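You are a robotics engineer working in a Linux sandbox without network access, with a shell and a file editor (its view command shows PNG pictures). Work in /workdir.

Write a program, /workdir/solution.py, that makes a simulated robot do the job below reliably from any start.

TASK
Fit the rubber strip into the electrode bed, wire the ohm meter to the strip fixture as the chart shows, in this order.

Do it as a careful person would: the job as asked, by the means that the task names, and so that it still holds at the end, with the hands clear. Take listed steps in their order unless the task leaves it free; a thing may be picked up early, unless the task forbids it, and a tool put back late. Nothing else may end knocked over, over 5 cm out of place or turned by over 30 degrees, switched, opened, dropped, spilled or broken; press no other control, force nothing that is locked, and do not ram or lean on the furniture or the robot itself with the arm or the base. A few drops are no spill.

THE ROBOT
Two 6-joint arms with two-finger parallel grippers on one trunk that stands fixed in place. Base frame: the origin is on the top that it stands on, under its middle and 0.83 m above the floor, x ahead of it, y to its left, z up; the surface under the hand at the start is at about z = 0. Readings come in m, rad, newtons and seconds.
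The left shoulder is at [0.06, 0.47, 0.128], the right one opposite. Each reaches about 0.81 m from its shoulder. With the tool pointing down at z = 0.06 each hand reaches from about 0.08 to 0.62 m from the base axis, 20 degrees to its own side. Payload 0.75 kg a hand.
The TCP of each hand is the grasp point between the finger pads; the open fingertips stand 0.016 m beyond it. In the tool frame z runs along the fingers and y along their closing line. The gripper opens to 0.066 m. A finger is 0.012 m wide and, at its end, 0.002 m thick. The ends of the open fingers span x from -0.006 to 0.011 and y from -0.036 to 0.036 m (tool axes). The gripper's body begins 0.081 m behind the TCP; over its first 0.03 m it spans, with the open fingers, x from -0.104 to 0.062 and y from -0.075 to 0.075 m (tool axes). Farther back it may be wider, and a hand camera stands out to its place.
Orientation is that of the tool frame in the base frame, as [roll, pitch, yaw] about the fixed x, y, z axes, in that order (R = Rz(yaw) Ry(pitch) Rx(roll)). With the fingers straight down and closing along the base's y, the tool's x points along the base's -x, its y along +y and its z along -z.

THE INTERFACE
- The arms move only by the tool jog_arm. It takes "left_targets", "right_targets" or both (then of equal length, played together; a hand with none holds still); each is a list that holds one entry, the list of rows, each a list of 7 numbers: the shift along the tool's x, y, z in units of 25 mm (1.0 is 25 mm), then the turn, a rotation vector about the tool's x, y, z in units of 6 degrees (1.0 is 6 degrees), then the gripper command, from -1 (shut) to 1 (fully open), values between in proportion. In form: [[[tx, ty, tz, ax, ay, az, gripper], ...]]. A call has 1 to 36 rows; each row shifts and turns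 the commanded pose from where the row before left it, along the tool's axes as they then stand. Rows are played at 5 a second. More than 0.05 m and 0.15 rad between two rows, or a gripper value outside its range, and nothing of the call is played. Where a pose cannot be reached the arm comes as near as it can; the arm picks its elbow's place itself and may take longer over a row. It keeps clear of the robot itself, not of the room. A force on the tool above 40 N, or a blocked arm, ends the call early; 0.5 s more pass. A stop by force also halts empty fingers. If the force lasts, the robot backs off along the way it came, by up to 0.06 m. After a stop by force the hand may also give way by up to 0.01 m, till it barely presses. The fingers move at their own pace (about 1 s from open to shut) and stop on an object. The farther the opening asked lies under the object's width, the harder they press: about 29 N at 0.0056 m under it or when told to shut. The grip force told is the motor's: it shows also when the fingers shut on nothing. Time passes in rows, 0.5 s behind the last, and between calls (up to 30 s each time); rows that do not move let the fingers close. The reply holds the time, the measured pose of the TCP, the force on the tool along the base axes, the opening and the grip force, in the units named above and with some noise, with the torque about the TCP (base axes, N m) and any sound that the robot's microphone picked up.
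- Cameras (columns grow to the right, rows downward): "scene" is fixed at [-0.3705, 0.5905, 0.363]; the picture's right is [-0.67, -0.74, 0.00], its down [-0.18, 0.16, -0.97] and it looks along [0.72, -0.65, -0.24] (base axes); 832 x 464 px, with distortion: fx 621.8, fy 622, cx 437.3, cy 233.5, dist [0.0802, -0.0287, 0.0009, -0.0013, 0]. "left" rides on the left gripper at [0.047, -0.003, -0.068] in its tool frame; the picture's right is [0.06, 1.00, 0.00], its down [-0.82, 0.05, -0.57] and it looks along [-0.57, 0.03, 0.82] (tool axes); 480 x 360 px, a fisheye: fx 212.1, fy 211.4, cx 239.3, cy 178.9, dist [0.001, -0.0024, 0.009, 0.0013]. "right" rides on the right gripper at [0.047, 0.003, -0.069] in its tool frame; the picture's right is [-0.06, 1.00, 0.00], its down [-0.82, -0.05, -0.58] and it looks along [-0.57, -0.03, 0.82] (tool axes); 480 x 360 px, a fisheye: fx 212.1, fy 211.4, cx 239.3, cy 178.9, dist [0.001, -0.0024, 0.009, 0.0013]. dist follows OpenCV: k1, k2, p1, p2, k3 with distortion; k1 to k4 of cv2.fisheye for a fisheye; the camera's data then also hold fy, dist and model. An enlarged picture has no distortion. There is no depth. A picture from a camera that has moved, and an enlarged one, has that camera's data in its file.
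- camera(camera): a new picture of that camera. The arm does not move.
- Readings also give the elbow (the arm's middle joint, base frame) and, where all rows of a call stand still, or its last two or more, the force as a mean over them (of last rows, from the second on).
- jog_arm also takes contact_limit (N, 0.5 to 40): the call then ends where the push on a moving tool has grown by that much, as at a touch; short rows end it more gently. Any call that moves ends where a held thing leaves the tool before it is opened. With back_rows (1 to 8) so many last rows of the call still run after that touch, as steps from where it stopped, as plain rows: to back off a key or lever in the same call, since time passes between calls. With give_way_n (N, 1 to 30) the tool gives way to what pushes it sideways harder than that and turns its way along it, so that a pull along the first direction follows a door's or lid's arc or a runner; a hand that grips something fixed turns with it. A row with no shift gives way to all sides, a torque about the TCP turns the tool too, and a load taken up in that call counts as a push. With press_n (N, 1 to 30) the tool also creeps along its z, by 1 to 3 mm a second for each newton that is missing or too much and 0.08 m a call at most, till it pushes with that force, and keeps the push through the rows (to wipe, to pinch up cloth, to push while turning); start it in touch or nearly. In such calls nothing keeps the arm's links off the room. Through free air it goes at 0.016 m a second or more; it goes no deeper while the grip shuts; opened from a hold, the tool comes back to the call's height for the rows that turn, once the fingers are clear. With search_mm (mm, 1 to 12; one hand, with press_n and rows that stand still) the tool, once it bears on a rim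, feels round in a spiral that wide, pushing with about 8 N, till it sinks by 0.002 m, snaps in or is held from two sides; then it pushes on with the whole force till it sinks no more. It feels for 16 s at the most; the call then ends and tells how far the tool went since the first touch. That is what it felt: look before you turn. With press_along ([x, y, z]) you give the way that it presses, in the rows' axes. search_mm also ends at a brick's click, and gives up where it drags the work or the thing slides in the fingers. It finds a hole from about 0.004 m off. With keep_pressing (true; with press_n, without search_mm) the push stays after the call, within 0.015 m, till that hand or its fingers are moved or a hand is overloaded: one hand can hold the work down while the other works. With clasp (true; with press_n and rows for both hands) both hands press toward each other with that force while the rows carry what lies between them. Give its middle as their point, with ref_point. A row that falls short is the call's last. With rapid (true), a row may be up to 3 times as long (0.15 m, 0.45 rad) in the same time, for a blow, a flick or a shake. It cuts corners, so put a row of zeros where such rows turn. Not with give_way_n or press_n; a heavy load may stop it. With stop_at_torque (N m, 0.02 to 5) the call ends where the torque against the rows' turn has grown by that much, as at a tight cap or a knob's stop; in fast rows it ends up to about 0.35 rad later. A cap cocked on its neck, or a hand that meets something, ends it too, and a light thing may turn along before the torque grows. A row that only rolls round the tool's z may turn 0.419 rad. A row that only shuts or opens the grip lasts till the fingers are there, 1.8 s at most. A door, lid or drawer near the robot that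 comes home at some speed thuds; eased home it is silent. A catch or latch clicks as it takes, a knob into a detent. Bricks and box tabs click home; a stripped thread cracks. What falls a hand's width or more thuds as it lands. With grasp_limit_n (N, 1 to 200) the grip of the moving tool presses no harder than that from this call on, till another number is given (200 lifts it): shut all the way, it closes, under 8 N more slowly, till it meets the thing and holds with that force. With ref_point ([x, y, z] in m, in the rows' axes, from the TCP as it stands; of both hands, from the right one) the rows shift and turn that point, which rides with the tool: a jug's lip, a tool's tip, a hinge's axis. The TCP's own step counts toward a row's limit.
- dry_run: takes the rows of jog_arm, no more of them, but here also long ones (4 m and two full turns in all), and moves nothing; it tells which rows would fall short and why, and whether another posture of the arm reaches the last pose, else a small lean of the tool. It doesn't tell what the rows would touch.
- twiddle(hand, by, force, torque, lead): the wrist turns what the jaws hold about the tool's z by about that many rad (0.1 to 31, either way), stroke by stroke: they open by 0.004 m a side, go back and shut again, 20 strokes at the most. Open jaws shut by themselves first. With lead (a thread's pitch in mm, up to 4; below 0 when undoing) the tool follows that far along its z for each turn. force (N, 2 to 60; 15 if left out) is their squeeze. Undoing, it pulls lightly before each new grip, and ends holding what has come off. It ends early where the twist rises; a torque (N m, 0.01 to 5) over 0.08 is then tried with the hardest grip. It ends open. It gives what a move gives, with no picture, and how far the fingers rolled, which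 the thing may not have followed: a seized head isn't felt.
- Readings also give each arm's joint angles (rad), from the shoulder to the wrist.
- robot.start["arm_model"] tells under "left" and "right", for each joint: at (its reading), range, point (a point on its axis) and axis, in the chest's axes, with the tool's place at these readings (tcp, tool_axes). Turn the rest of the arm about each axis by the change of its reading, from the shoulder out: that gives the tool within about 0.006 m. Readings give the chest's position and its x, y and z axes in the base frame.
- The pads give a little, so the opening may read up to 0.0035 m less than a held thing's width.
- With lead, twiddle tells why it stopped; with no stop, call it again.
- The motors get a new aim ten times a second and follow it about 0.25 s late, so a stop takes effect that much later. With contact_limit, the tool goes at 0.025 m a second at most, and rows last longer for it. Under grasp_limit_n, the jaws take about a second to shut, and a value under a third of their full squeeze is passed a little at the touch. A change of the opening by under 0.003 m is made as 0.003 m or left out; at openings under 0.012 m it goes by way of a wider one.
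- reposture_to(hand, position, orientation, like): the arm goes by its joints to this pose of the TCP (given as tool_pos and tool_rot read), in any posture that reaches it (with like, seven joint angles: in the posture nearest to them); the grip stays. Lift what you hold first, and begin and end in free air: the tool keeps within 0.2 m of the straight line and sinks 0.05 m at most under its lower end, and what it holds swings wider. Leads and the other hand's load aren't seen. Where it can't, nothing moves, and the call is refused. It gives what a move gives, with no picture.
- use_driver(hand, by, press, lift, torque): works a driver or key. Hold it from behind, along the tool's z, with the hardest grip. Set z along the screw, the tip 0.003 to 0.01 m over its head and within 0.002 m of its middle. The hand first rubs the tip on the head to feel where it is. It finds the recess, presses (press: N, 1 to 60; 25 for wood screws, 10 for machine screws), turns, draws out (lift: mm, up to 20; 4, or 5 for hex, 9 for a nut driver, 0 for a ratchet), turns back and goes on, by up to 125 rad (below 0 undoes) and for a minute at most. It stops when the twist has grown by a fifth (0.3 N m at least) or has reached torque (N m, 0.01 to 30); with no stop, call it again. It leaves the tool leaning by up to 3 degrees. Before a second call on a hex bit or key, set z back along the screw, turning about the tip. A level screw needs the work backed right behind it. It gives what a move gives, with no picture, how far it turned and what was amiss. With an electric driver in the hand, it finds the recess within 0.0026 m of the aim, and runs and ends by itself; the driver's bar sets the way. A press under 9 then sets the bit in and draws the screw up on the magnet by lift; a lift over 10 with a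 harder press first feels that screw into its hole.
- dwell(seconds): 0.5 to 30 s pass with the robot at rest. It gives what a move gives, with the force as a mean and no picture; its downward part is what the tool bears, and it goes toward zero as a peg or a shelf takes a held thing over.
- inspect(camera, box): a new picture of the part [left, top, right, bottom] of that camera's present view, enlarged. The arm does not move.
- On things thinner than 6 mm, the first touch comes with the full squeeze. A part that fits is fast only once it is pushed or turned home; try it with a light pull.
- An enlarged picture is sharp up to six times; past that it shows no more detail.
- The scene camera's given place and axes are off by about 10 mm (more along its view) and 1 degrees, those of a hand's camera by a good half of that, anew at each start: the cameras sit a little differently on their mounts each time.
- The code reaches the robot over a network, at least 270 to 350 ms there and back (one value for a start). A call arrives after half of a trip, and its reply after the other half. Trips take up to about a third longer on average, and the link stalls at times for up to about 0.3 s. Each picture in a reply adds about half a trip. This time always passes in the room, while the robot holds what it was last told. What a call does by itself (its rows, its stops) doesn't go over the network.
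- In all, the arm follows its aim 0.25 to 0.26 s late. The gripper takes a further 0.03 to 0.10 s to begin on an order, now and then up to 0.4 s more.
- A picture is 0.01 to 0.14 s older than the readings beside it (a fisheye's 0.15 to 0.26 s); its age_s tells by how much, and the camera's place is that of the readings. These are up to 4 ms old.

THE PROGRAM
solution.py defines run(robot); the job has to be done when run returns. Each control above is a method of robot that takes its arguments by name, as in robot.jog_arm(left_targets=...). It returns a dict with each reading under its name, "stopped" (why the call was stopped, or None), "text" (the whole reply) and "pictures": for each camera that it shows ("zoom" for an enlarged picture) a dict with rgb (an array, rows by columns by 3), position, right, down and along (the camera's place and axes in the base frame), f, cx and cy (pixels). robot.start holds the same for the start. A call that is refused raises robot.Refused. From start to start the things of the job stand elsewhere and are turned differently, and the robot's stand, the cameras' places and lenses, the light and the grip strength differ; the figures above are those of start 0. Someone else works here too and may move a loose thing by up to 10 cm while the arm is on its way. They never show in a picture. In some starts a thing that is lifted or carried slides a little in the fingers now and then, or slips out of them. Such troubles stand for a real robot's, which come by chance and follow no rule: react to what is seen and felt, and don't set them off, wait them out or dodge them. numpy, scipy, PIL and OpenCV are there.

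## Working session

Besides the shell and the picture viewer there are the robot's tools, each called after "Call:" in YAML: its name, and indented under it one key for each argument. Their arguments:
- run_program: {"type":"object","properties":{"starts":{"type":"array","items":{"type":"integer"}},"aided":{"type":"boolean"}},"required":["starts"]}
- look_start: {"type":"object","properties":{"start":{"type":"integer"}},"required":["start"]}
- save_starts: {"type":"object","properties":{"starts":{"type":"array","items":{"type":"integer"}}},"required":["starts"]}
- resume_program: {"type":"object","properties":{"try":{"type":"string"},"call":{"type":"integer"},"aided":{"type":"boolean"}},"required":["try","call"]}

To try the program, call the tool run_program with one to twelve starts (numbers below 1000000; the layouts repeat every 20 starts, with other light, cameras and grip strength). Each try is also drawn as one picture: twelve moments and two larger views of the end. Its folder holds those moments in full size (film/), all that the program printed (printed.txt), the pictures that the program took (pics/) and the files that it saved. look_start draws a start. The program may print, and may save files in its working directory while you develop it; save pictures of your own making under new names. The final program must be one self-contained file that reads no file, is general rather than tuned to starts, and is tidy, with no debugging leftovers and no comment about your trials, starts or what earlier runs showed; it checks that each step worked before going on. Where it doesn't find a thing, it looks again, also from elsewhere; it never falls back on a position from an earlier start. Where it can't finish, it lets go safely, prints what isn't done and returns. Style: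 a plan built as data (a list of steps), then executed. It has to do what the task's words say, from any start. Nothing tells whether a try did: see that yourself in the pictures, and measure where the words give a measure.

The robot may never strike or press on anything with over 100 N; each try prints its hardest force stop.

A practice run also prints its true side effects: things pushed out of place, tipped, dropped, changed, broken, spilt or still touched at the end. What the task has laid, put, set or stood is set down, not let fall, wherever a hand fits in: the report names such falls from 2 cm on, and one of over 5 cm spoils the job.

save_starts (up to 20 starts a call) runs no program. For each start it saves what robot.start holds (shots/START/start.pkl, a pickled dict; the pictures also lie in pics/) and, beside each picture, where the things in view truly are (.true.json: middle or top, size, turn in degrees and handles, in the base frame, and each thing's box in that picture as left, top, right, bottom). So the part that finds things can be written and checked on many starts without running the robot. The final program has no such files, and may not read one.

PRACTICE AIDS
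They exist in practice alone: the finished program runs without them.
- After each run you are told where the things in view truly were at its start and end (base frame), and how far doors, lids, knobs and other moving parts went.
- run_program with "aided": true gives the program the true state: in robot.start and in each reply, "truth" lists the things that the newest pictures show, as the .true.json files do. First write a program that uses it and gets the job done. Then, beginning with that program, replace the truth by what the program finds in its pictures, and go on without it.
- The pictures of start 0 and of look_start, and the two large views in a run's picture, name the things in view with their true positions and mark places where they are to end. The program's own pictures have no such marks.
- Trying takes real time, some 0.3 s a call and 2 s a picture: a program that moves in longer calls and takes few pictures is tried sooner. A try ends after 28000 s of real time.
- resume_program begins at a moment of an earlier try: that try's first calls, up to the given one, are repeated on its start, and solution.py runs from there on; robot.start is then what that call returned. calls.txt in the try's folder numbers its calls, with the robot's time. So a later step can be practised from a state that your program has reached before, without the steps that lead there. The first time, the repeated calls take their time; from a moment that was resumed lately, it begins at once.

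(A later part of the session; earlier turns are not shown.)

```bash
cd /workdir && cat p6_job.py
```

```text
# ---------------------------------------------------------------- the things of the job

FINGERTIP = FINGER[1:3] * [1, 0, 1]

# Points on the underside of a hand (tool frame): rail, knuckles, camera, fingers.
HAND = np.array([*product(range(-35, 41, 25), range(-75, 76, 5), [-79]), *product([-28, 0, 28], [-41, 41], [-50]),
                 *product([40, 62], [-10, 10], [-62]), *product([-2, 9], [-14, 14], [15])]) * MM


class Thing:
    """A loose thing and its arm: `place` is where it was last seen lying, `held` its pose in the hand."""

    def __init__(self, name, arm, colour):
        self.name, self.arm, self.colour = name, arm, colour
        self.place = self.held = None
        self.home = False

    @property
    def carried(self):
        return self.arm.tool @ self.held

    def hand_for(self, T):
        """The hand's pose that brings the held thing to T."""
        return T @ inv(self.held)

    def fit(self, picture, expected, cov):
        """Its pose, near an expected one, as a picture shows it; None if the outline isn't there."""
        fit = fit_shape(picture, tone_of(picture, self.colour), self.shape, inv(picture.eye) @ expected, cov)
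        return picture.eye @ fit.T if fit.share > 0.65 and fit.count > 25 else None


class Strip(Thing):
    WIDTH, OPENING, HEIGHTS = 0.020, 0.038, (0.019, 0.004, 0.065)
    SPAN = corners([-56, -16, -3], [56, 16, 3]) * MM
    shape, template = staticmethod(strip_shape), STRIP_TEMPLATE

    def grasps(self):
        """Poses for the hand that takes it, the best first."""
        middle, yaw = self.place[:3, 3], yaw_of(self.place) % np.pi
        depth = 4.5 * MM if 0.015 < middle[2] < 0.03 else 2.5 * MM
        for lean, heading in product((0, 8, -8), (yaw, yaw - np.pi)):
            yield hand_pose(middle - Z * depth, heading, 0, lean * DEG) @ pose(-FINGERTIP.mean(0))


class Plug(Thing):
    WIDTH, OPENING, HEIGHTS = 0.012, 0.026, (0.012,)
    SPAN = corners([-46, -10, -6], [20, 10, 6]) * MM
    shape, template = staticmethod(plug_shape), PLUG_TEMPLATE

    def __init__(self, arm, colour, box, socket):
        super().__init__(f"{colour} plug for {socket}", arm, colour)
        self.box, self.socket = box, SOCKET_PLACES[SOCKETS[box].index(socket)]
        self.started = False  # its pin is in the socket, whether right home or not

    def grasps(self):
        """Poses for the hand that takes it, the best first."""
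        middle, yaw = apply(self.place, [-18 * MM, 0, 0]), yaw_of(self.place)
        choices = product(np.arange(-20, 21, 4), np.arange(-20, 21, 5))
        for skew, lean in sorted(choices, key=lambda choice: np.abs(choice).sum()):
            hand = hand_pose([0, 0, 0], yaw + skew * DEG, 20 * DEG, lean * DEG)
            tips = apply(hand, FINGERTIP)
            lowest = tips[:, 2].min() - abs(np.sin(lean * DEG)) * self.OPENING / 2
            yield shifted(hand, middle - np.r_[tips.mean(0)[:2], lowest + 5.3 * MM])


# ---------------------------------------------------------------- the job

WIRING = {"red": ("FORCE +", "A"), "yellow": ("SENSE +", "B"), "green": ("GUARD", "E"), "blue": ("SENSE -", "C"),
          "black": ("FORCE -", "D")}


class Job:
    SETBACKS = 10  # how often a step may start over

    # Views of a box for the calibration: place (mm, y outward), yaw, tilt, roll, and whether of the other box.
    BOX_VIEWS = [([-70, 0, 120], 0, 40, 0, False), ([-70, 90, 130], -40, 35, 0, False),
                 ([-70, 10, 170], 20, 5, 0, False), ([-60, 20, 140], 0, 30, -25, False),
                 ([-100, 0, 140], -40, 35, 0, True)]
    # Places (x, y outward, z) to look over the table from.
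    LOOKOUTS = [(0.17, 0.22, 0.22), (0.26, 0.26, 0.22), (0.2, 0.1, 0.2), (0.34, 0.2, 0.24), (0.14, 0.14, 0.16)]

    def __init__(self, robot):
        self.rig = rig = Rig(robot)
        self.works_on = {rig.left: "meter", rig.right: "fixture"}
        self.strip = Strip("strip", rig.right, "black")
        self.leads = {colour: [Plug(rig.left, colour, "meter", ours), Plug(rig.right, colour, "fixture", theirs)]
                      for colour, (ours, theirs) in WIRING.items()}
        self.plugs = sum(self.leads.values(), [])
        self.things = [self.strip, *self.plugs]

    def persist(self, things, advance):
        """Go on with these things, starting over after a setback, until all are home."""
        setbacks = 0
        while not all(thing.home for thing in things):
            try:
                advance([thing for thing in things if not thing.home])
            except Trouble as trouble:
                setbacks += 1
                if setbacks > self.SETBACKS:
                    raise
                print("Starting over:", trouble)
                self.take_stock()

    def take_stock(self):
        self.rig.note(self.rig.robot.dwell(seconds=1.0))
        for thing in self.things:
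            if thing.held is not None and thing.arm.opening < thing.WIDTH / 2:
                thing.place = thing.held = None

    # ---- the boxes

    def find_boxes(self):
        rig, missing = self.rig, dict(self.works_on)
        for x, y, z in [(0.22, 0.05, 0.2), (0.18, 0.11, 0.22), (0.18, -0.01, 0.22), (0.24, 0.05, 0.16)]:
            for arm in rig.arms:
                arm.set_opening(FULL_OPENING)
            rig.move({arm: [raised(arm.tool, 0.14), hand_pose([x, y + 0.13 * arm.sign, z], 0, 42 * DEG)]
                      for arm in rig.arms})
            for arm, name in list(missing.items()):
                if arm.mount is arm.read_mount and not rig.find_fingers(arm):
                    continue
                picture = rig.look(arm)
                found = find_box(picture, name)
                if found is not None:
                    rig.first_sight(arm, picture, name, found)
                    rig.sight(arm, picture, name)
                    del missing[arm]
            if not missing:
                return
        raise Trouble("the " + " and the ".join(missing.values()) + " can't be found")

    def calibrate(self):
        rig = self.rig
        for place, yaw, tilt, roll, crosswise in self.BOX_VIEWS:
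            rig.move({arm: [hand_pose(apply(rig.box(name), np.multiply(place, [MM, MM * arm.sign, MM])),
                                      yaw * DEG * arm.sign, tilt * DEG, roll * DEG * arm.sign)]
                      for arm, name in self.works_on.items()})
            for arm, name in zip(rig.arms, list(self.works_on.values())[::-1 if crosswise else 1]):
                depth, half, height = BOX_SIZE[name]
                span = corners([0, -half, 0], [depth / 3, half, height])
                rig.sight(arm, rig.look(arm, apply(rig.box(name), span)), name)

    def room(self, hand):
        """How far a hand in this pose stays from the boxes."""
        gaps = []
        for name, (depth, half, height) in BOX_SIZE.items():
            points = apply(inv(self.rig.box(name)) @ hand, HAND)
            gaps.append(np.linalg.norm(points - np.clip(points, [0, -half, -1], [depth, half, height]), axis=1).min())
        return min(gaps)

    def travel(self, goals, lowest=0.07):
        """Move hands to these poses, keeping as low as the boxes allow."""
        routes = {}
        for arm, goal in goals.items():
            for height in np.arange(lowest, 0.18, 0.02):
                route = [raised(arm.tool, height), raised(goal, height), goal]
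                across = arm.route(route[:2], [3, 10])[3:]
                if min(self.room(arm.tool_at(joints)) for joints in across) > 0.015:
                    break
            routes[arm] = route
        self.rig.move(routes)

    # ---- finding and taking loose things

    def spot(self, thing, picture, middle, size):
        """Where a picture suggests that the thing lies, within a square round a place; the best first."""
        found = find_flat(picture, thing.colour, thing.template, middle, (size, size), 0.45)
        feet = [arm.chain.points[0][:2] for arm in self.rig.arms]
        return [T for _, T in found if np.linalg.norm(T[:2, 3] - feet, axis=1).min() > 0.13]

    def look_out(self, arms, lookout):
        """A picture from each of these hands, high over the table, and the middle of what it shows."""
        between = np.mean([box[1] for box in self.rig.boxes.values()]) / 3
        places = {arm: np.multiply(lookout, [1, arm.sign, 1]) + Y * between for arm in arms}
        for arm in arms:
            arm.set_opening(FULL_OPENING)
        self.travel({arm: hand_pose(place) for arm, place in places.items()})
        return [(arm, self.rig.look(arm), place * [1, 1, 0] + X * 0.04) for arm, place in places.items()]

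    def measure(self, thing, arm, place):
        """Look closely with a hand at a place where the thing seems to lie; gives its pose, or None."""
        picture = self.rig.look(arm, apply(place, thing.SPAN), margin=20)
        guesses = [*self.spot(thing, picture, place[:3, 3], 0.2)[:2], place]
        fits = (thing.fit(picture, guess, spread([4, 4, 6], [4, 4, 5])) for guess in guesses)
        return next((T for T in fits if T is not None and -0.005 < T[2, 3] < 0.11 and not self.is_plugged(T)), None)

    def is_plugged(self, T):
        return any(plug.started and np.linalg.norm(T[:3, 3] - self.socket_of(plug)[:3, 3]) < 0.018
                   for plug in self.plugs)

    def search(self, things):
        """Find loose things of one kind, looking from one place after another."""
        found, kind = [], things[0]
        for lookout in self.LOOKOUTS:
            for arm, picture, middle in self.look_out(self.rig.arms, lookout):
                for height in kind.HEIGHTS:
                    for guess in self.spot(kind, picture, middle + Z * height, 0.5)[:3]:
                        if len(found) == len(things) or self.is_plugged(guess):
                            break
                        if all(np.linalg.norm(guess[:2, 3] - T[:2, 3]) > 0.06 for T in found):
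                            T = self.measure(kind, arm, guess)
                            if T is not None and all(np.linalg.norm(T[:2, 3] - other[:2, 3]) > 0.01 for other in found):
                                found.append(T)
            if len(found) == len(things):
                for thing, T in zip(things, sorted(found, key=lambda T: -T[1, 3])):
                    thing.place = T
                return
        raise Trouble(f"the {kind.name} can't be found")

    def grasp_of(self, thing):
        for hand in thing.grasps():
            if self.room(hand) > 4 * MM and thing.arm.reaches(hand):
                return hand
        raise Trouble(f"there is no room to take the {thing.name}")

    def grasp(self, things):
        """Look at things from just above, go down and shut the fingers on them."""
        rig = self.rig
        for thing in things:
            thing.arm.set_opening(thing.OPENING)
        for _ in range(3):
            hands = {thing.arm: self.grasp_of(thing) for thing in things}
            self.travel({arm: shifted(hand, Z * 0.03) for arm, hand in hands.items()})
            for thing in things:
                thing.place = self.measure(thing, thing.arm, thing.place)
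                if thing.place is None:
                    raise Trouble(f"the {thing.name} isn't where it was")
            steps = np.array([step_between(hands[thing.arm], self.grasp_of(thing)) for thing in things])
            if np.abs(steps[:, :3]).max() < 0.015 and np.abs(steps[:, 3:]).max() < 15 * DEG:
                break
        hands = {thing.arm: self.grasp_of(thing) for thing in things}
        rig.move({arm: [shifted(hand, Z * 0.018), shifted(hand, Z * 0.007)] for arm, hand in hands.items()}, pace=0.012)
        for _ in range(3):
            rig.run_up({arm: [shifted(hand, Z * up) for up in (0.007, 0.002, 0)] for arm, hand in hands.items()}, 0.6)
            hands = {arm: hand for arm, hand in hands.items()
                     if (np.abs(arm.tool - hand)[:3, 3] > [2.5 * MM, 2.5 * MM, 1.2 * MM]).any()}
            if not hands:
                break
        for thing in things:
            thing.held = inv(thing.arm.tool) @ thing.place
        rig.set_jaws({thing.arm: 0.0 for thing in things})

    def take(self, things):
        if any(thing.place is None for thing in things):
            self.search(things)
        self.grasp(things)
        self.rig.move({thing.arm: [shifted(thing.arm.tool, Z * 0.025)] for thing in things}, pace=0.015)
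        for thing in things:
            self.view_held(thing)

    def view_held(self, thing, more=np.zeros((0, 3))):
        """Measure how a thing sits in the fingers; gives the picture, which also shows the further points."""
        arm = thing.arm
        if abs(arm.opening - thing.WIDTH + 1.5 * MM) > 4 * MM:
            self.put_down([thing])
            raise Trouble(f"the {thing.name} isn't properly in the fingers")
        picture = self.rig.look(arm, np.vstack([apply(thing.carried, thing.SPAN), more]))
        hand = picture.eye @ inv(arm.mount)
        if isinstance(thing, Strip) and thing.held[0, 0] > 0:
            thing.held = thing.held @ level([0, 0, 0], np.pi)
        fits = (thing.fit(picture, hand @ thing.held, doubt)
                for doubt in (spread([3, 1.5, 2], 4), spread([7, 4, 4], 12)))
        T = next((T for T in fits if T is not None), None)
        if T is None:
            self.put_down([thing])
            raise Trouble(f"the {thing.name} can't be made out in the fingers")
        thing.held = inv(hand) @ T
        return picture

    def release(self, things):
        self.rig.ease([thing.arm for thing in things])
        self.rig.set_jaws({thing.arm: thing.WIDTH + 0.011 for thing in things})
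        for thing in things:
            thing.place, thing.held = thing.carried, None
        self.rig.move({t.arm: [t.arm.tool @ pose([0, 0, -0.02]), shifted(t.arm.tool @ pose([0, 0, -0.03]), Z * 0.012)]
                       for t in things}, pace=0.015)

    def put_down(self, things):
        """Set what the hands hold down on free ground and let go."""
        raise NotImplementedError

    # ---- the strip

    def bed(self, fixture):
        """The strip's pose when it lies on the rim of the bed."""
        return fixture @ level(BED + Z * 3 * MM, 90 * DEG)

    def lay_strip(self):
        self.persist([self.strip], self.advance_strip)

    def advance_strip(self, _):
        strip = self.strip
        if strip.held is None:
            if strip.place is None:
                self.guess_strip()
            self.take([strip])
        self.lower_strip(self.aim_strip())
        self.release([strip])
        self.check_strip()

    def guess_strip(self):
        rig, strip = self.rig, self.strip
        beside = apply(rig.box("fixture"), [0.03, -0.21, 0])
        strip.arm.set_opening(FULL_OPENING)
        self.travel({strip.arm: hand_pose(beside + [-0.08, 0, 0.2])})
        guesses = self.spot(strip, rig.look(strip.arm), beside + Z * strip.HEIGHTS[0], 0.4)
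        strip.place = next(iter(guesses), None)

    def aim_strip(self):
        """Measure the strip against the fixture's plain top, then the bed from right above it."""
        rig, strip, arm = self.rig, self.strip, self.strip.arm
        bed = self.bed(rig.box("fixture"))
        self.travel({arm: strip.hand_for(bed @ pose([0, -0.03, 0.012]))}, lowest=0.10)
        self.view_held(strip)
        rig.move({arm: [strip.hand_for(shifted(bed, Z * 0.012))]}, pace=0.015, rest=0)
        rig.run_up({arm: [strip.hand_for(shifted(bed, Z * up)) for up in (0.014, 0.008, 0.005)]}, 1.0)
        picture = rig.look(arm, apply(bed, corners([-0.07, -0.045, -0.02], [0.06, 0.02, 0])))
        picture.hide(apply(inv(arm.mount) @ strip.held, STRIP))
        rig.doubt("fixture", 2, 0.5)
        fixture = rig.sight(arm, picture, "fixture", box_shape("fixture", 3))
        if fixture is None:
            raise Trouble("the bed can't be made out")
        return self.bed(fixture)

    def lower_strip(self, bed):
        rig, strip, arm = self.rig, self.strip, self.strip.arm

        def hand(up):
            return strip.hand_for(shifted(bed, Z * up * MM))

        def ends():
            return apply(inv(bed) @ strip.carried, [[0.05, 0, 0], [-0.05, 0, 0]]) - [[0.05, 0, 0], [-0.05, 0, 0]]

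        for _ in range(10):
            rig.run_up({arm: [hand(9), hand(4), hand(2)]}, 0.5)
            if np.abs(ends()[:, :2]).max() < 0.6 * MM:
                break
        way = np.sign(arm.joints_for(hand(2), arm.joints) - arm.joints_for(hand(9), arm.joints))
        stand = arm.chain.solve(arm.aim, arm.joints) - arm.joints_for(hand(ends()[:, 2].mean() / MM), arm.joints)
        for up, reached in ((-4, -2), (-8.5, -6)):
            goal = arm.joints_for(hand(up), arm.joints) + stand
            rig.play({arm: arm.rows_to(np.linspace(arm.chain.solve(arm.aim, arm.joints), goal, 3)[1:])
                      + arm.still_rows(1)})
            if ends()[:, 2].mean() > reached * MM:
                raise Trouble("the strip stands on the rim of the bed")

    def check_strip(self):
        self.strip.home = True

    # ---- the leads

    def socket_of(self, plug, box=None):
        """The plug's pose when it is home."""
        return (self.rig.box(plug.box) if box is None else box) @ pose(plug.socket)

    def guess_plugs(self):
        for arm, picture, middle in self.look_out(self.rig.arms, self.LOOKOUTS[0]):
            for plug in self.plugs:
                if plug.arm is arm:
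                    plug.place = next(iter(self.spot(plug, picture, middle + [-0.04, 0, plug.HEIGHTS[0]], 0.32)), None)

    def wire(self, colour):
        self.persist(self.leads[colour], self.advance_lead)

    def advance_lead(self, plugs):
        held = [plug for plug in plugs if plug.held is not None]
        if not held:
            self.take(plugs)
            held = plugs
        sockets = self.aim_plugs(held)
        self.enter(sockets)
        for plug, socket in sockets.items():
            self.push(plug, socket)
        self.release(held)
        for plug in held:
            self.check_plug(plug)

    def hand_at(self, plug, socket, depth_mm):
        """The hand's pose with the plug's pin that deep in a socket."""
        return plug.hand_for(socket @ pose(X * (depth_mm * MM - PIN)))

    def tip(self, plug, socket):
        return apply(inv(socket) @ plug.carried, X * PIN)

    def aim_plugs(self, plugs):
        """Bring held plugs before their sockets, and measure each with its socket in one picture."""
        rig, sockets = self.rig, {plug: self.socket_of(plug) for plug in plugs}
        rig.move({p.arm: [raised(self.hand_at(p, s, -35), 0.07), self.hand_at(p, s, -17)] for p, s in sockets.items()},
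                 rest=0)
        rig.run_up({p.arm: [self.hand_at(p, s, depth) for depth in (-19, -13, -9)] for p, s in sockets.items()}, 1.0)
        for plug in plugs:
            picture = self.view_held(plug, apply(sockets[plug], [Z * 0.012]))
            for part in (PLUG_BODY, PLUG_PIN):
                picture.hide(apply(inv(plug.arm.mount) @ plug.held, part))
            box = rig.sight(plug.arm, picture, plug.box, socket_shape(plug.socket))
            if box is None:
                raise Trouble(f"the socket of the {plug.name} can't be made out")
            sockets[plug] = self.socket_of(plug, box)
        return sockets

    def enter(self, sockets):
        """Peck lightly at the sockets, allowing for each miss, until the pins are in."""
        aims = dict(sockets)
        for _ in range(8):
            self.rig.run_up({p.arm: [self.hand_at(p, s, depth) for depth in (-7, -1, 5)] for p, s in aims.items()})
            for plug in list(aims):
                tip = self.tip(plug, sockets[plug])
                if tip[0] > 1.5 * MM and np.linalg.norm(tip[1:]) < 1.2 * MM:
                    del aims[plug]
                else:
                    aims[plug] = aims[plug] @ pose(tip * [0, -0.6, -0.6])
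            if not aims:
                return
        raise Trouble(f"the {next(iter(aims)).name} doesn't find its socket")

    def press(self, plug, socket, depth_mm, force):
        arm = plug.arm
        near, goal = (arm.joints_for(self.hand_at(plug, socket, depth), arm.joints) for depth in (0, depth_mm))
        aim = goal + arm.slack + np.sign(goal - near) * arm.LAG + arm.strain(socket[:3, 3], socket[:3, 0] * force)
        aims = np.linspace(arm.chain.solve(arm.aim, arm.joints), aim, 4)[1:]
        return self.rig.play({arm: arm.rows_to(aims) + arm.still_rows(2)}, may_stop=True)

    def push(self, plug, socket):
        self.press(plug, socket, 11, 5)
        if self.tip(plug, socket)[0] < 4 * MM:
            raise Trouble(f"the {plug.name} doesn't go in")
        plug.started = True
        for force in (11, 13.5, 16, 19):
            reply = self.press(plug, socket, 15, force)
            if "snap" in str(reply.get("heard")) or reply["stopped"] or self.tip(plug, socket)[0] > 16.5 * MM:
                break
        self.rig.ease([plug.arm])
        self.rig.doubt(plug.box, 1.5, 0.5)

    def check_plug(self, plug):
        plug.home = True
```

```bash
cd /workdir && cat dbg.py solution.py build.sh dev.py mont.py
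```

```text
"""practice wrapper: logs every call and draws every fit"""
import sys, pickle, os, time, cv2, numpy as np
sys.path.insert(0,'/workdir')
import main as M
from dev import Rec
np.set_printoptions(precision=2,suppress=True,linewidth=200)
LOG=None; NF=[0]; CLOCK=[0,0]
def log(*a):
    global LOG
    if LOG is None: LOG=open('log.txt','w')
    print(f'[{CLOCK[1]} {CLOCK[0]:.0f}s]',*a,file=LOG,flush=True)
def overlay(pic,shape,T,text='',sc=1):
    im=pic.rgb[...,::-1].astype(np.uint8); im=cv2.resize(im,None,fx=sc,fy=sc,interpolation=cv2.INTER_CUBIC)
    E=M.edges_in_view(pic,shape,T)
    for u in pic.project(M.apply(T,E[:,:3])): cv2.circle(im,tuple(int(v) for v in ((u+.5)*sc-.5)*16),14,(255,0,255),-1,cv2.LINE_AA,4)
    im=im[::-1,::-1].copy(); cv2.putText(im,text,(25,14),0,.45,(0,255,0),1); return im
_fit=M.fit_shape
def fit_shape(pic,tone,shape,expected,cov,*a,**k):
    f=_fit(pic,tone,shape,expected,cov,*a,**k); NF[0]+=1
    os.makedirs('fits',exist_ok=True); name=shape.__qualname__.split('.')[0]; d=M.step_between(expected,f.T)
    cv2.imwrite(f'fits/{NF[0]:03d}_{name}.jpg',overlay(pic,shape,f.T,f'{NF[0]} c{CLOCK[1]} {f.share:.2f} {f.count}'))
    log(f'  fit {NF[0]} {name} share {f.share:.2f} n {f.count} d',d[:3]*1000,d[3:]/M.DEG,'sd',np.sqrt(np.diag(f.cov))[:3]*1000,np.sqrt(np.diag(f.cov))[3:]/M.DEG)
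    return f
class Rec2(Rec):
    def __getattr__(s,n):
        fn=Rec.__getattr__(s,n)
        def call(**k):
            r=fn(**k); CLOCK[1]+=1; CLOCK[0]=r.get('clock',CLOCK[0]); s.last=r
            if 'truth' in r: s.truth=r['truth']
            extra=[l for l in r['text'].split('\n') if n not in('camera','inspect') and not l.startswith(('clock','left_','right_','chest','left joints','right joints'))]
            extra=[l for l in extra if not l.startswith(('stops so far','heard: snap'))]
            if extra or r.get('stopped'): log('  !',n,r.get('stopped'),extra)
            return r
        return call
def hook(robot):
    M.fit_shape=fit_shape; r=Rec2(robot); r.truth=robot.start.get('truth'); return r
def keep(rig,name,**more):
    pickle.dump(({k:v for k,v in rig.__dict__.items() if k!='robot'},more,CLOCK[1]),open(name+'.pkl','wb'))
    log('checkpoint',name,CLOCK[1])
def restore(robot,path):
    d,more,n=pickle.load(open(path,'rb')); rig=M.Rig.__new__(M.Rig); rig.__dict__.update(d); rig.robot=robot; CLOCK[1]=n
    return rig,more
SHOTS=[]
def shot(rig,arm,tag,pts=None,**more):
    pic=rig.look(arm,pts); os.makedirs('sh',exist_ok=True)
    pickle.dump(dict(pic=pic,mount=arm.mount,opening=arm.opening,truth=rig.robot.truth,**more),open(f'sh/{CLOCK[1]:03d}_{tag}.pkl','wb'))
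    cv2.imwrite(f'sh/{CLOCK[1]:03d}_{tag}.jpg',pic.rgb[::-1,::-1,::-1].astype(np.uint8))
    return pic
def tr(robot,n): return [(t.get('centre',t.get('top')),t['yaw'],t.get('tilt')) for t in (robot.truth or []) if n in t['name']]
def trace(job):
    import builtins
    M.print=lambda *a: (log('PRINT',*a),builtins.print(*a))
    def wrap(name,after=None):
        f=getattr(job,name)
        def g(*a,**k):
            if not after: log('>',name,*[getattr(x,'name',x) for y in a for x in (y if isinstance(y,(list,dict)) else [y]) if not isinstance(x,np.ndarray)])
            r=f(*a,**k)
            if after: after(r,*a)
            return r
        setattr(job,name,g)
    for n in 'find_boxes calibrate search grasp put_down aim_strip lower_strip check_strip wire enter release check_plug'.split():
        if hasattr(job,n): wrap(n)
    wrap('press',lambda r,p,s,d,f: log('  press',p.arm.side,f,'tip',job.tip(p,s)*1000,'F',p.arm.force,'lead %.0f'%(1000*np.linalg.norm((p.arm.aim-M.read_pose(r,p.arm.side))[:3,3])),r.get('heard'),r['stopped']))
    ru=job.rig.run_up
    def run_up(goals,*a):
        ru(goals,*a); log('  run_up',*[f'{arm.side} {(arm.tool-g[2])[:3,3]*1000} F {arm.force}' for arm,g in goals.items()])
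    job.rig.run_up=run_up
import sys; sys.path.insert(0,'/workdir')
from dbg import *
from main import *
def run(robot):
    robot=hook(robot); job=Job(robot); trace(job); rig=job.rig; L,R=rig.arms
    job.find_boxes(); job.calibrate()
    job.lay_strip(); shot(rig,R,'laid'); log(tr(robot,'strip'),tr(robot,'bed'))
    job.guess_plugs()
    for c in WIRING:
        job.wire(c)
        for p in job.leads[c]: shot(rig,p.arm,'left_'+c,apply(job.socket_of(p),p.SPAN),S=job.socket_of(p),box=p.box,socket=p.socket)
        log(tr(robot,c+' plug'),tr(robot,'bed'))
    for arm,pic,_ in job.look_out(rig.arms,(.2,.11,.2)): pass
#!/bin/bash
cd /workdir; cat p[0-9]_*.py > main.py
import numpy as np, pickle, os, time, json, cv2
from scipy.spatial.transform import Rotation as Rot

def rot_of(rpy): return Rot.from_euler('xyz', rpy).as_matrix()
def down(yaw=0., tilt=0., roll=0.):
    return Rot.from_euler('z', yaw, degrees=True).as_matrix() @ Rot.from_euler('x', roll, degrees=True).as_matrix() @ Rot.from_euler('y', -tilt, degrees=True).as_matrix() @ np.diag([-1., 1, -1])

def camR(pic): 
    M=np.array([pic['right'],pic['down'],pic['along']]).T
    u,_,v=np.linalg.svd(M); return u@v
def projc(pic,X):
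    X=np.asarray(X,float)
    if pic.get('model')=='fisheye':
        r=np.hypot(X[...,0],X[...,1])+1e-12; th=np.arctan2(r,X[...,2]); k=pic['dist']
        d=th*(1+k[0]*th**2+k[1]*th**4+k[2]*th**6+k[3]*th**8)
        return np.stack([pic['cx']+pic['f']*d*X[...,0]/r, pic['cy']+pic['fy']*d*X[...,1]/r],-1)
    x=X[...,0]/X[...,2]; y=X[...,1]/X[...,2]
    if pic.get('model')=='radial':
        k=pic['dist']; r2=x*x+y*y; s=1+k[0]*r2+k[1]*r2**2+k[4]*r2**3
        x,y=x*s+2*k[2]*x*y+k[3]*(r2+2*x*x), y*s+k[2]*(r2+2*y*y)+2*k[3]*x*y
    return np.stack([pic['cx']+pic['f']*x,pic['cy']+pic.get('fy',pic['f'])*y],-1)
def proj(pic,P): return projc(pic,(np.asarray(P)-pic['position'])@camR(pic))
def box_of(pic,P,m=10):
    uv=proj(pic,P); h,w=pic['rgb'].shape[:2]
    lo=np.maximum(uv.min(0)-m,0); hi=np.minimum(uv.max(0)+m,[w,h])
    return [int(lo[0]),int(lo[1]),int(hi[0]),int(hi[1])]

class Arm:
    def __init__(s, robot, side):
        s.robot, s.side = robot, side
        s.read(robot.start); s.cp, s.cR = s.p.copy(), s.R.copy(); s.g = 1.0
    def read(s, r):
        s.p = np.array(r[s.side+'_tool_pos']); s.R = rot_of(r[s.side+'_tool_rot']); s.last = r
    def rows(s, p, R, g, step=0.03, astep=0.12, hold=0):
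        rv = Rot.from_matrix(s.cR.T @ R).as_rotvec()
        n = int(max(1, np.ceil(np.linalg.norm(p-s.cp)/step), np.ceil(np.linalg.norm(rv)/astep)))
        out = []; Rk = s.cR
        for k in range(n):
            out.append(list(Rk.T @ (p-s.cp)/n/0.025) + list(rv/n/np.radians(6)) + [g])
            Rk = Rk @ Rot.from_rotvec(rv/n).as_matrix()
        return out + [[0,0,0,0,0,0,g]]*hold
    def go(s, p, R=None, g=None, **k):
        p = np.array(p, float); R = s.cR if R is None else R; s.g = s.g if g is None else g
        kw = {a:k.pop(a) for a in list(k) if a not in ('step','astep','hold')}
        rows = s.rows(p, R, s.g, **k)
        r = s.robot.jog_arm(**{s.side+'_targets': [[[float(x) for x in w] for w in rows]]}, **kw)
        s.read(r); s.cp, s.cR = p, R
        if 0: print(s.side, "cmd", p.round(4), 'err mm', ((s.p-p)*1000).round(1), 'deg', np.degrees(Rot.from_matrix(s.R@R.T).as_rotvec()).round(2), r['stopped'], r[s.side+'_contact_force'], r['clock'])
        return r

class Rec:
    """logs every call"""
    def __init__(s,robot):
        s._r=robot; s.start=robot.start; s.Refused=robot.Refused; s.f=open('calls.pkl','wb'); pickle.dump(('start',{},robot.start),s.f)
    def __getattr__(s,n):
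        fn=getattr(s._r,n)
        def call(**k):
            r=fn(**k); pickle.dump((n,k,r),s.f); s.f.flush(); return r
        return call
def calls(run):
    out=[]; f=open(f'/workdir/runs/{run}/calls.pkl','rb')
    while True:
        try: out.append(pickle.load(f))
        except EOFError: return out
import sys, cv2, numpy as np
def mont(files, out, cols, scale=1.0, rot=False):
    ims=[cv2.imread(f) if isinstance(f,str) else f for f in files]
    if rot: ims=[i[::-1,::-1].copy() for i in ims]
    ims=[cv2.resize(i,None,fx=scale,fy=scale,interpolation=cv2.INTER_AREA if scale<1 else cv2.INTER_CUBIC) for i in ims]
    h=max(i.shape[0] for i in ims); w=max(i.shape[1] for i in ims)
    rows=(len(ims)+cols-1)//cols
    M=np.zeros((rows*h,cols*w,3),np.uint8)
    for k,i in enumerate(ims):
        r,c=divmod(k,cols); M[r*h:r*h+i.shape[0],c*w:c*w+i.shape[1]]=i
        cv2.putText(M,str(k),(c*w+3,r*h+14),0,0.5,(0,255,255),1)
    cv2.imwrite(out,M)
if __name__=='__main__':
    mont(sys.argv[4:],sys.argv[1],int(sys.argv[2]),float(sys.argv[3]))
```

```bash
cd /workdir && cat runs/011_start2/log.txt | cut -c1-220 | head -90; echo; cat runs/011_start19/log.txt | cut -c1-200 | tail -40
```

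```text
[0 0s] > find_boxes
[2 3s]   fit 1 fingers_shape share 0.99 n 83 d [-7.07 -4.72  9.55] [ 0.09  0.14 -0.03] sd [0.1  0.18 0.22] [0.44 0.51 0.28]
[3 3s]   fit 2 box_shape share 0.75 n 227 d [13.23 -6.89 -9.48] [-3.34 -1.74 -6.54] sd [0.74 0.41 0.67] [0.51 0.47 0.53]
[3 3s]   fit 3 box_shape share 0.74 n 226 d [ 3.61 -2.63 -1.8 ] [-3.55 -1.67 -6.77] sd [0.73 0.4  0.66] [0.51 0.47 0.53]
[3 3s]   fit 4 box_shape share 0.75 n 227 d [ 22.34 -12.56 -16.68] [-3.11 -1.81 -6.3 ] sd [0.76 0.43 0.69] [0.52 0.48 0.53]
[3 3s]   fit 5 box_shape share 0.75 n 227 d [13.31 -5.73 -9.39] [-0.43 -1.53 -6.67] sd [0.74 0.41 0.67] [0.51 0.47 0.53]
[3 3s]   fit 6 box_shape share 0.75 n 227 d [ 0.35 -0.37  0.25] [-0.05  0.08 -0.29] sd [0.64 0.34 0.56] [0.41 0.41 0.43]
[4 3s]   fit 7 fingers_shape share 1.00 n 84 d [ 9.33  1.09 -4.42] [ 0.02 -0.41 -0.17] sd [0.07 0.17 0.15] [0.39 0.45 0.19]
[5 3s]   fit 8 box_shape share 0.63 n 271 d [ 2.68 -0.41 -2.7 ] [-0.38  0.76 -0.97] sd [0.66 0.23 0.47] [0.32 0.52 0.34]
[5 3s]   fit 9 box_shape share 0.64 n 272 d [-6.99  1.04  6.51] [-0.4  0.6 -1. ] sd [0.66 0.23 0.48] [0.33 0.52 0.34]
[5 3s]   fit 10 box_shape share 0.64 n 272 d [ 2.67 -1.9  -2.02] [-3.33  0.73 -0.96] sd [0.66 0.23 0.47] [0.33 0.52 0.34]
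[5 3s]   fit 11 box_shape share 0.64 n 273 d [-6.96  0.03  7.16] [-3.37  0.57 -0.99] sd [0.66 0.23 0.48] [0.33 0.52 0.34]
[5 3s]   fit 12 box_shape share 0.64 n 272 d [-0.13  0.01  0.24] [-0.05  0.17 -0.01] sd [0.59 0.22 0.45] [0.3  0.44 0.32]
[5 3s] > calibrate
[7 12s]   fit 13 box_shape share 0.98 n 272 d [ 9.13  6.78 -1.26] [-0.33  0.07 -0.07] sd [0.27 0.1  0.17] [0.17 0.25 0.23]
[8 12s]   fit 14 box_shape share 0.88 n 362 d [1.22 1.09 1.1 ] [ 0.33 -0.36  0.1 ] sd [0.19 0.08 0.13] [0.13 0.19 0.14]
[10 16s]   fit 15 box_shape share 0.95 n 274 d [-0.66 -0.48  1.87] [-0.37 -0.   -0.51] sd [0.26 0.37 0.32] [0.15 0.25 0.15]
[11 16s]   fit 16 box_shape share 0.89 n 376 d [0.67 0.38 0.71] [ 0.2  -0.37 -0.13] sd [0.17 0.18 0.16] [0.09 0.14 0.09]
[13 21s]   fit 17 box_shape share 0.95 n 274 d [-4.02  1.7   0.4 ] [ 0.46  0.32 -0.15] sd [0.2  0.13 0.28] [0.25 0.17 0.15]
[14 21s]   fit 18 box_shape share 0.99 n 364 d [ 0.66 -1.02  0.3 ] [-0.03 -0.22 -0.35] sd [0.15 0.09 0.18] [0.16 0.16 0.1 ]
[16 25s]   fit 19 box_shape share 0.95 n 271 d [-0.3   0.51  0.3 ] [-0.02 -0.01 -0.08] sd [0.21 0.12 0.21] [0.17 0.19 0.16]
[17 25s]   fit 20 box_shape share 0.94 n 391 d [-0.8   0.14 -0.09] [ 0.08 -0.11  0.16] sd [0.16 0.08 0.14] [0.12 0.16 0.11]
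[19 29s]   fit 21 box_shape share 0.92 n 239 d [-19.66  -3.3   -0.15] [ 0.1   0.25 -0.31] sd [0.28 0.39 0.17] [0.08 0.12 0.12]
[20 29s]   fit 22 box_shape share 0.96 n 188 d [-0.35  3.66 -1.69] [0.12 0.23 0.22] sd [0.26 0.45 0.21] [0.09 0.13 0.11]
[22 33s] > grasp strip
[24 39s]   fit 23 strip_shape share 1.00 n 157 d [ 9.68 -2.24 -1.38] [ 0.07  0.61 -1.58] sd [0.09 0.09 0.32] [1.99 0.53 0.08]
[26 44s]   run_up right [-2.04  0.52 -1.4 ] F [0.3 0.4 2.7]
[27 47s]   run_up right [-2.45 -0.6  -3.29] F [-2.6  0.   1.3]
[28 49s]   run_up right [0.59 0.16 1.4 ] F [-0.7 -1.5  1.6]
[31 53s]   fit 24 strip_shape share 0.90 n 118 d [-1.55 -0.87 -0.44] [-0.49 -3.28  0.02] sd [0.12 0.07 0.19] [1.37 0.36 0.11]
[31 53s] > aim_strip
[33 57s]   fit 25 strip_shape share 0.80 n 105 d [-0.36  0.2  -0.55] [-1.26 -1.    0.61] sd [0.19 0.07 0.27] [1.33 0.58 0.12]
[35 61s]   run_up right [ 3.01 -1.32  3.26] F [-0.3 -0.1  1.4]
[36 61s]   fit 26 box_shape share 0.85 n 63 d [ 0.63 -0.54 -1.  ] [ 0.08 -0.6  -0.12] sd [0.46 0.41 0.62] [0.3  0.33 0.2 ]
[36 61s] > lower_strip
[37 64s]   run_up right [-1.41  2.36  0.28] F [1.8 3.8 5.2]
[38 67s]   run_up right [-0.62 -0.14  0.59] F [1.2 0.8 2.2]
[39 70s]   run_up right [-0.81  0.67  0.59] F [0.9 1.4 2.4]
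[40 72s]   run_up right [ 0.18 -1.14 -1.2 ] F [1.5 1.8 2. ]
[41 75s]   run_up right [-1.01  0.86  1.27] F [1.4 1.  2.9]
[42 77s]   run_up right [ 0.38 -1.05 -1.51] F [1.5 1.  2.2]
[43 80s]   run_up right [ 0.78 -0.33  0.28] F [1.8 1.4 6. ]
[44 83s]   run_up right [-0.11  1.58  1.08] F [0.5 1.2 2.3]
[45 85s]   run_up right [-3.11  1.43 -0.72] F [0.  0.9 5.7]
[46 88s]   run_up right [-0.42  0.25 -2.01] F [1.3 0.9 3.6]
[47 89s] PRINT Starting over: the strip stands on the rim of the bed
[48 91s] > aim_strip
[50 93s]   fit 27 strip_shape share 0.77 n 101 d [0.54 0.17 1.14] [ 0.2  -3.07 -0.05] sd [0.17 0.06 0.2 ] [1.23 0.44 0.09]
[52 98s]   run_up right [ 1.43 -2.08  0.07] F [2.  2.2 1.8]
[53 98s]   fit 28 box_shape share 0.64 n 65 d [ 0.29 -1.39 -0.25] [-0.65 -0.57  0.35] sd [0.32 0.35 0.48] [0.21 0.26 0.16]
[53 98s] > lower_strip
[54 101s]   run_up right [0.15 0.51 2.35] F [0.4 1.6 1.8]
[55 102s] PRINT Starting over: the strip stands on the rim of the bed
[56 104s] > aim_strip
[58 106s]   fit 29 strip_shape share 0.79 n 104 d [ 0.19 -0.    0.28] [ 0.58 -1.72  0.06] sd [0.19 0.06 0.2 ] [1.21 0.47 0.09]
[60 110s]   run_up right [ 1.33 -0.94  2.6 ] F [1.1 2.1 2.4]
[61 110s]   fit 30 box_shape share 0.78 n 57 d [-0.55 -0.63 -0.61] [-0.01 -0.   -0.03] sd [0.34 0.45 0.58] [0.29 0.26 0.17]
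[61 110s] > lower_strip
[62 113s]   run_up right [ 0.32 -1.99 -1.88] F [1.3 2.1 2.7]
[63 116s]   run_up right [-0.36  0.44  1.61] F [0.5 1.  2.2]
[65 119s] PRINT Starting over: the strip stands on the rim of the bed
[66 121s] > aim_strip
[68 122s]   fit 31 strip_shape share 0.69 n 91 d [-0.81 -0.05 -0.55] [-0.4  -3.06  0.16] sd [0.26 0.07 0.2 ] [1.27 0.6  0.11]
[70 127s]   run_up right [-0.9   1.47 -0.34] F [1.  1.9 2.4]
[71 127s]   fit 32 box_shape share 0.83 n 87 d [1.23 1.99 1.15] [ 0.08 -0.39 -0.24] sd [0.25 0.25 0.3 ] [0.18 0.23 0.12]
[71 127s] > lower_strip
[72 130s]   run_up right [ 0.2  -0.64 -0.34] F [0.8 2.6 4.8]
[73 133s]   run_up right [ 1.11 -0.51  1.96] F [ 0.4 -0.1  1.8]
[74 135s]   run_up right [0.11 0.28 0.17] F [1.  1.  2.1]
[75 137s] PRINT Starting over: the strip stands on the rim of the bed
[76 139s] > aim_strip
[78 140s]   fit 33 strip_shape share 0.84 n 112 d [-0.27 -0.65 -0.02] [ 1.43 -2.45 -0.89] sd [0.27 0.07 0.17] [1.2  0.58 0.09]
[80 145s]   run_up right [-1.13  1.    1.22] F [0.7 1.3 1.9]
[81 145s]   fit 34 box_shape share 0.82 n 80 d [0.07 0.33 1.07] [ 0.19 -0.34  0.02] sd [0.24 0.27 0.31] [0.18 0.22 0.15]
[81 145s] > lower_strip
[82 148s]   run_up right [-0.09 -0.17  0.03] F [2.5 4.  6.8]
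[83 150s] PRINT Starting over: the strip stands on the rim of the bed
[84 152s] > aim_strip
[86 153s]   fit 35 strip_shape share 0.71 n 93 d [0.03 0.7  0.28] [-0.93 -2.63  0.98] sd [0.31 0.06 0.16] [1.13 0.65 0.11]
[88 158s]   run_up right [-0.32 -0.41 -1.68] F [-4.9 -5.1  1.7]
[89 158s]   fit 36 box_shape share 0.67 n 66 d [0.33 0.09 0.7 ] [ 0.18 -0.27 -0.12] sd [0.24 0.26 0.29] [0.18 0.21 0.17]
[89 158s] > lower_strip
[90 161s]   run_up right [0.6  0.86 0.33] F [1.8 2.2 3.5]
[91 164s]   run_up right [0.51 0.56 0.63] F [1.3 2.3 1.3]
[92 166s]   run_up right [-0.18 -0.85  0.34] F [3.2 3.8 3.9]
[93 169s]   run_up right [1.32 0.66 1.82] F [1.2 1.8 1.9]
[94 171s]   run_up right [0.11 1.16 0.74] F [1.5 0.9 2.8]
[95 174s]   run_up right [-1.09  0.34 -1.26] F [3.  5.4 7.4]
[96 177s]   run_up right [0.52 0.06 1.13] F [0.3 1.2 2.2]
[97 179s]   run_up right [-0.9   0.13 -1.47] F [2.  4.3 6.5]

[5 3s]   fit 9 box_shape share 0.77 n 328 d [-3.65 -2.12  4.72] [ 2.07  0.43 -0.05] sd [0.53 0.39 0.5 ] [0.29 0.41 0.27]
[5 3s]   fit 10 box_shape share 0.77 n 328 d [ 4.02  1.99 -3.78] [-0.97  0.44 -0.1 ] sd [0.52 0.39 0.49] [0.28 0.41 0.27]
[5 3s]   fit 11 box_shape share 0.76 n 326 d [ 3.99  4.12 -3.89] [ 1.99  0.43 -0.11] sd [0.52 0.39 0.49] [0.29 0.41 0.27]
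[5 3s]   fit 12 box_shape share 0.77 n 328 d [-0.09 -0.03  0.16] [-0.1   0.07 -0.02] sd [0.49 0.37 0.47] [0.27 0.38 0.25]
[5 3s] > calibrate
[7 13s]   fit 13 box_shape share 0.97 n 272 d [ 4.31 -0.29  0.57] [-0.03 -0.52  0.28] sd [0.24 0.1  0.19] [0.19 0.26 0.22]
[8 13s]   fit 14 box_shape share 0.86 n 355 d [1.34 0.61 0.57] [-0.04 -0.21  0.04] sd [0.21 0.07 0.12] [0.12 0.2  0.15]
[10 17s]   fit 15 box_shape share 0.97 n 276 d [ 0.63 -1.83  1.16] [-0.03 -0.71  0.04] sd [0.22 0.32 0.27] [0.14 0.23 0.14]
[11 17s]   fit 16 box_shape share 0.89 n 374 d [1.8  0.97 0.86] [-0.04 -0.1  -0.07] sd [0.19 0.18 0.14] [0.08 0.13 0.1 ]
[13 23s]   fit 17 box_shape share 0.95 n 274 d [-0.35 -1.04  0.81] [-0.32  0.17  0.3 ] sd [0.2  0.13 0.27] [0.24 0.16 0.15]
[14 23s]   fit 18 box_shape share 0.98 n 352 d [-1.04  1.04  0.89] [-0.05 -0.02  0.11] sd [0.15 0.09 0.19] [0.16 0.16 0.1 ]
[16 27s]   fit 19 box_shape share 0.97 n 279 d [-0.35 -0.4   0.22] [ 0.02  0.   -0.06] sd [0.19 0.11 0.19] [0.16 0.17 0.14]
[17 27s]   fit 20 box_shape share 0.94 n 391 d [-0.45 -0.49  0.01] [0.03 0.02 0.09] sd [0.16 0.07 0.13] [0.12 0.16 0.11]
[19 31s]   fit 21 box_shape share 0.92 n 282 d [ 0.31  0.36 -0.52] [ 0.3  -0.1   0.26] sd [0.25 0.38 0.16] [0.07 0.12 0.11]
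[20 31s]   fit 22 box_shape share 1.00 n 143 d [-0.16  3.21 -2.06] [0.07 0.33 0.29] sd [0.3  0.46 0.23] [0.09 0.14 0.16]
[22 36s] > grasp strip
[24 41s]   fit 23 strip_shape share 1.00 n 153 d [-0.04 -1.85 -1.14] [0.14 0.67 1.6 ] sd [0.07 0.09 0.35] [1.96 0.44 0.08]
[26 46s]   run_up right [-0.92  0.4   0.75] F [ 1.1 -0.4  2.4]
[29 50s]   fit 24 strip_shape share 0.91 n 115 d [ 0.22  0.82 -2.84] [ 1.08 -0.4   0.02] sd [0.05 0.15 0.5 ] [3.76 0.56 0.08]
[29 50s] > aim_strip
[29 50s] PRINT Starting over: a pose is out of reach
[30 53s] > aim_strip
[30 53s] PRINT Starting over: a pose is out of reach
[31 54s] > aim_strip
[31 54s] PRINT Starting over: a pose is out of reach
[32 56s] > aim_strip
[32 56s] PRINT Starting over: a pose is out of reach
[33 58s] > aim_strip
[33 58s] PRINT Starting over: a pose is out of reach
[34 60s] > aim_strip
[34 60s] PRINT Starting over: a pose is out of reach
[35 62s] > aim_strip
[35 62s] PRINT Starting over: a pose is out of reach
[36 64s] > aim_strip
[36 64s] PRINT Starting over: a pose is out of reach
[37 66s] > aim_strip
[37 66s] PRINT Starting over: a pose is out of reach
[38 68s] > aim_strip
[38 68s] PRINT Starting over: a pose is out of reach
[39 70s] > aim_strip
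```

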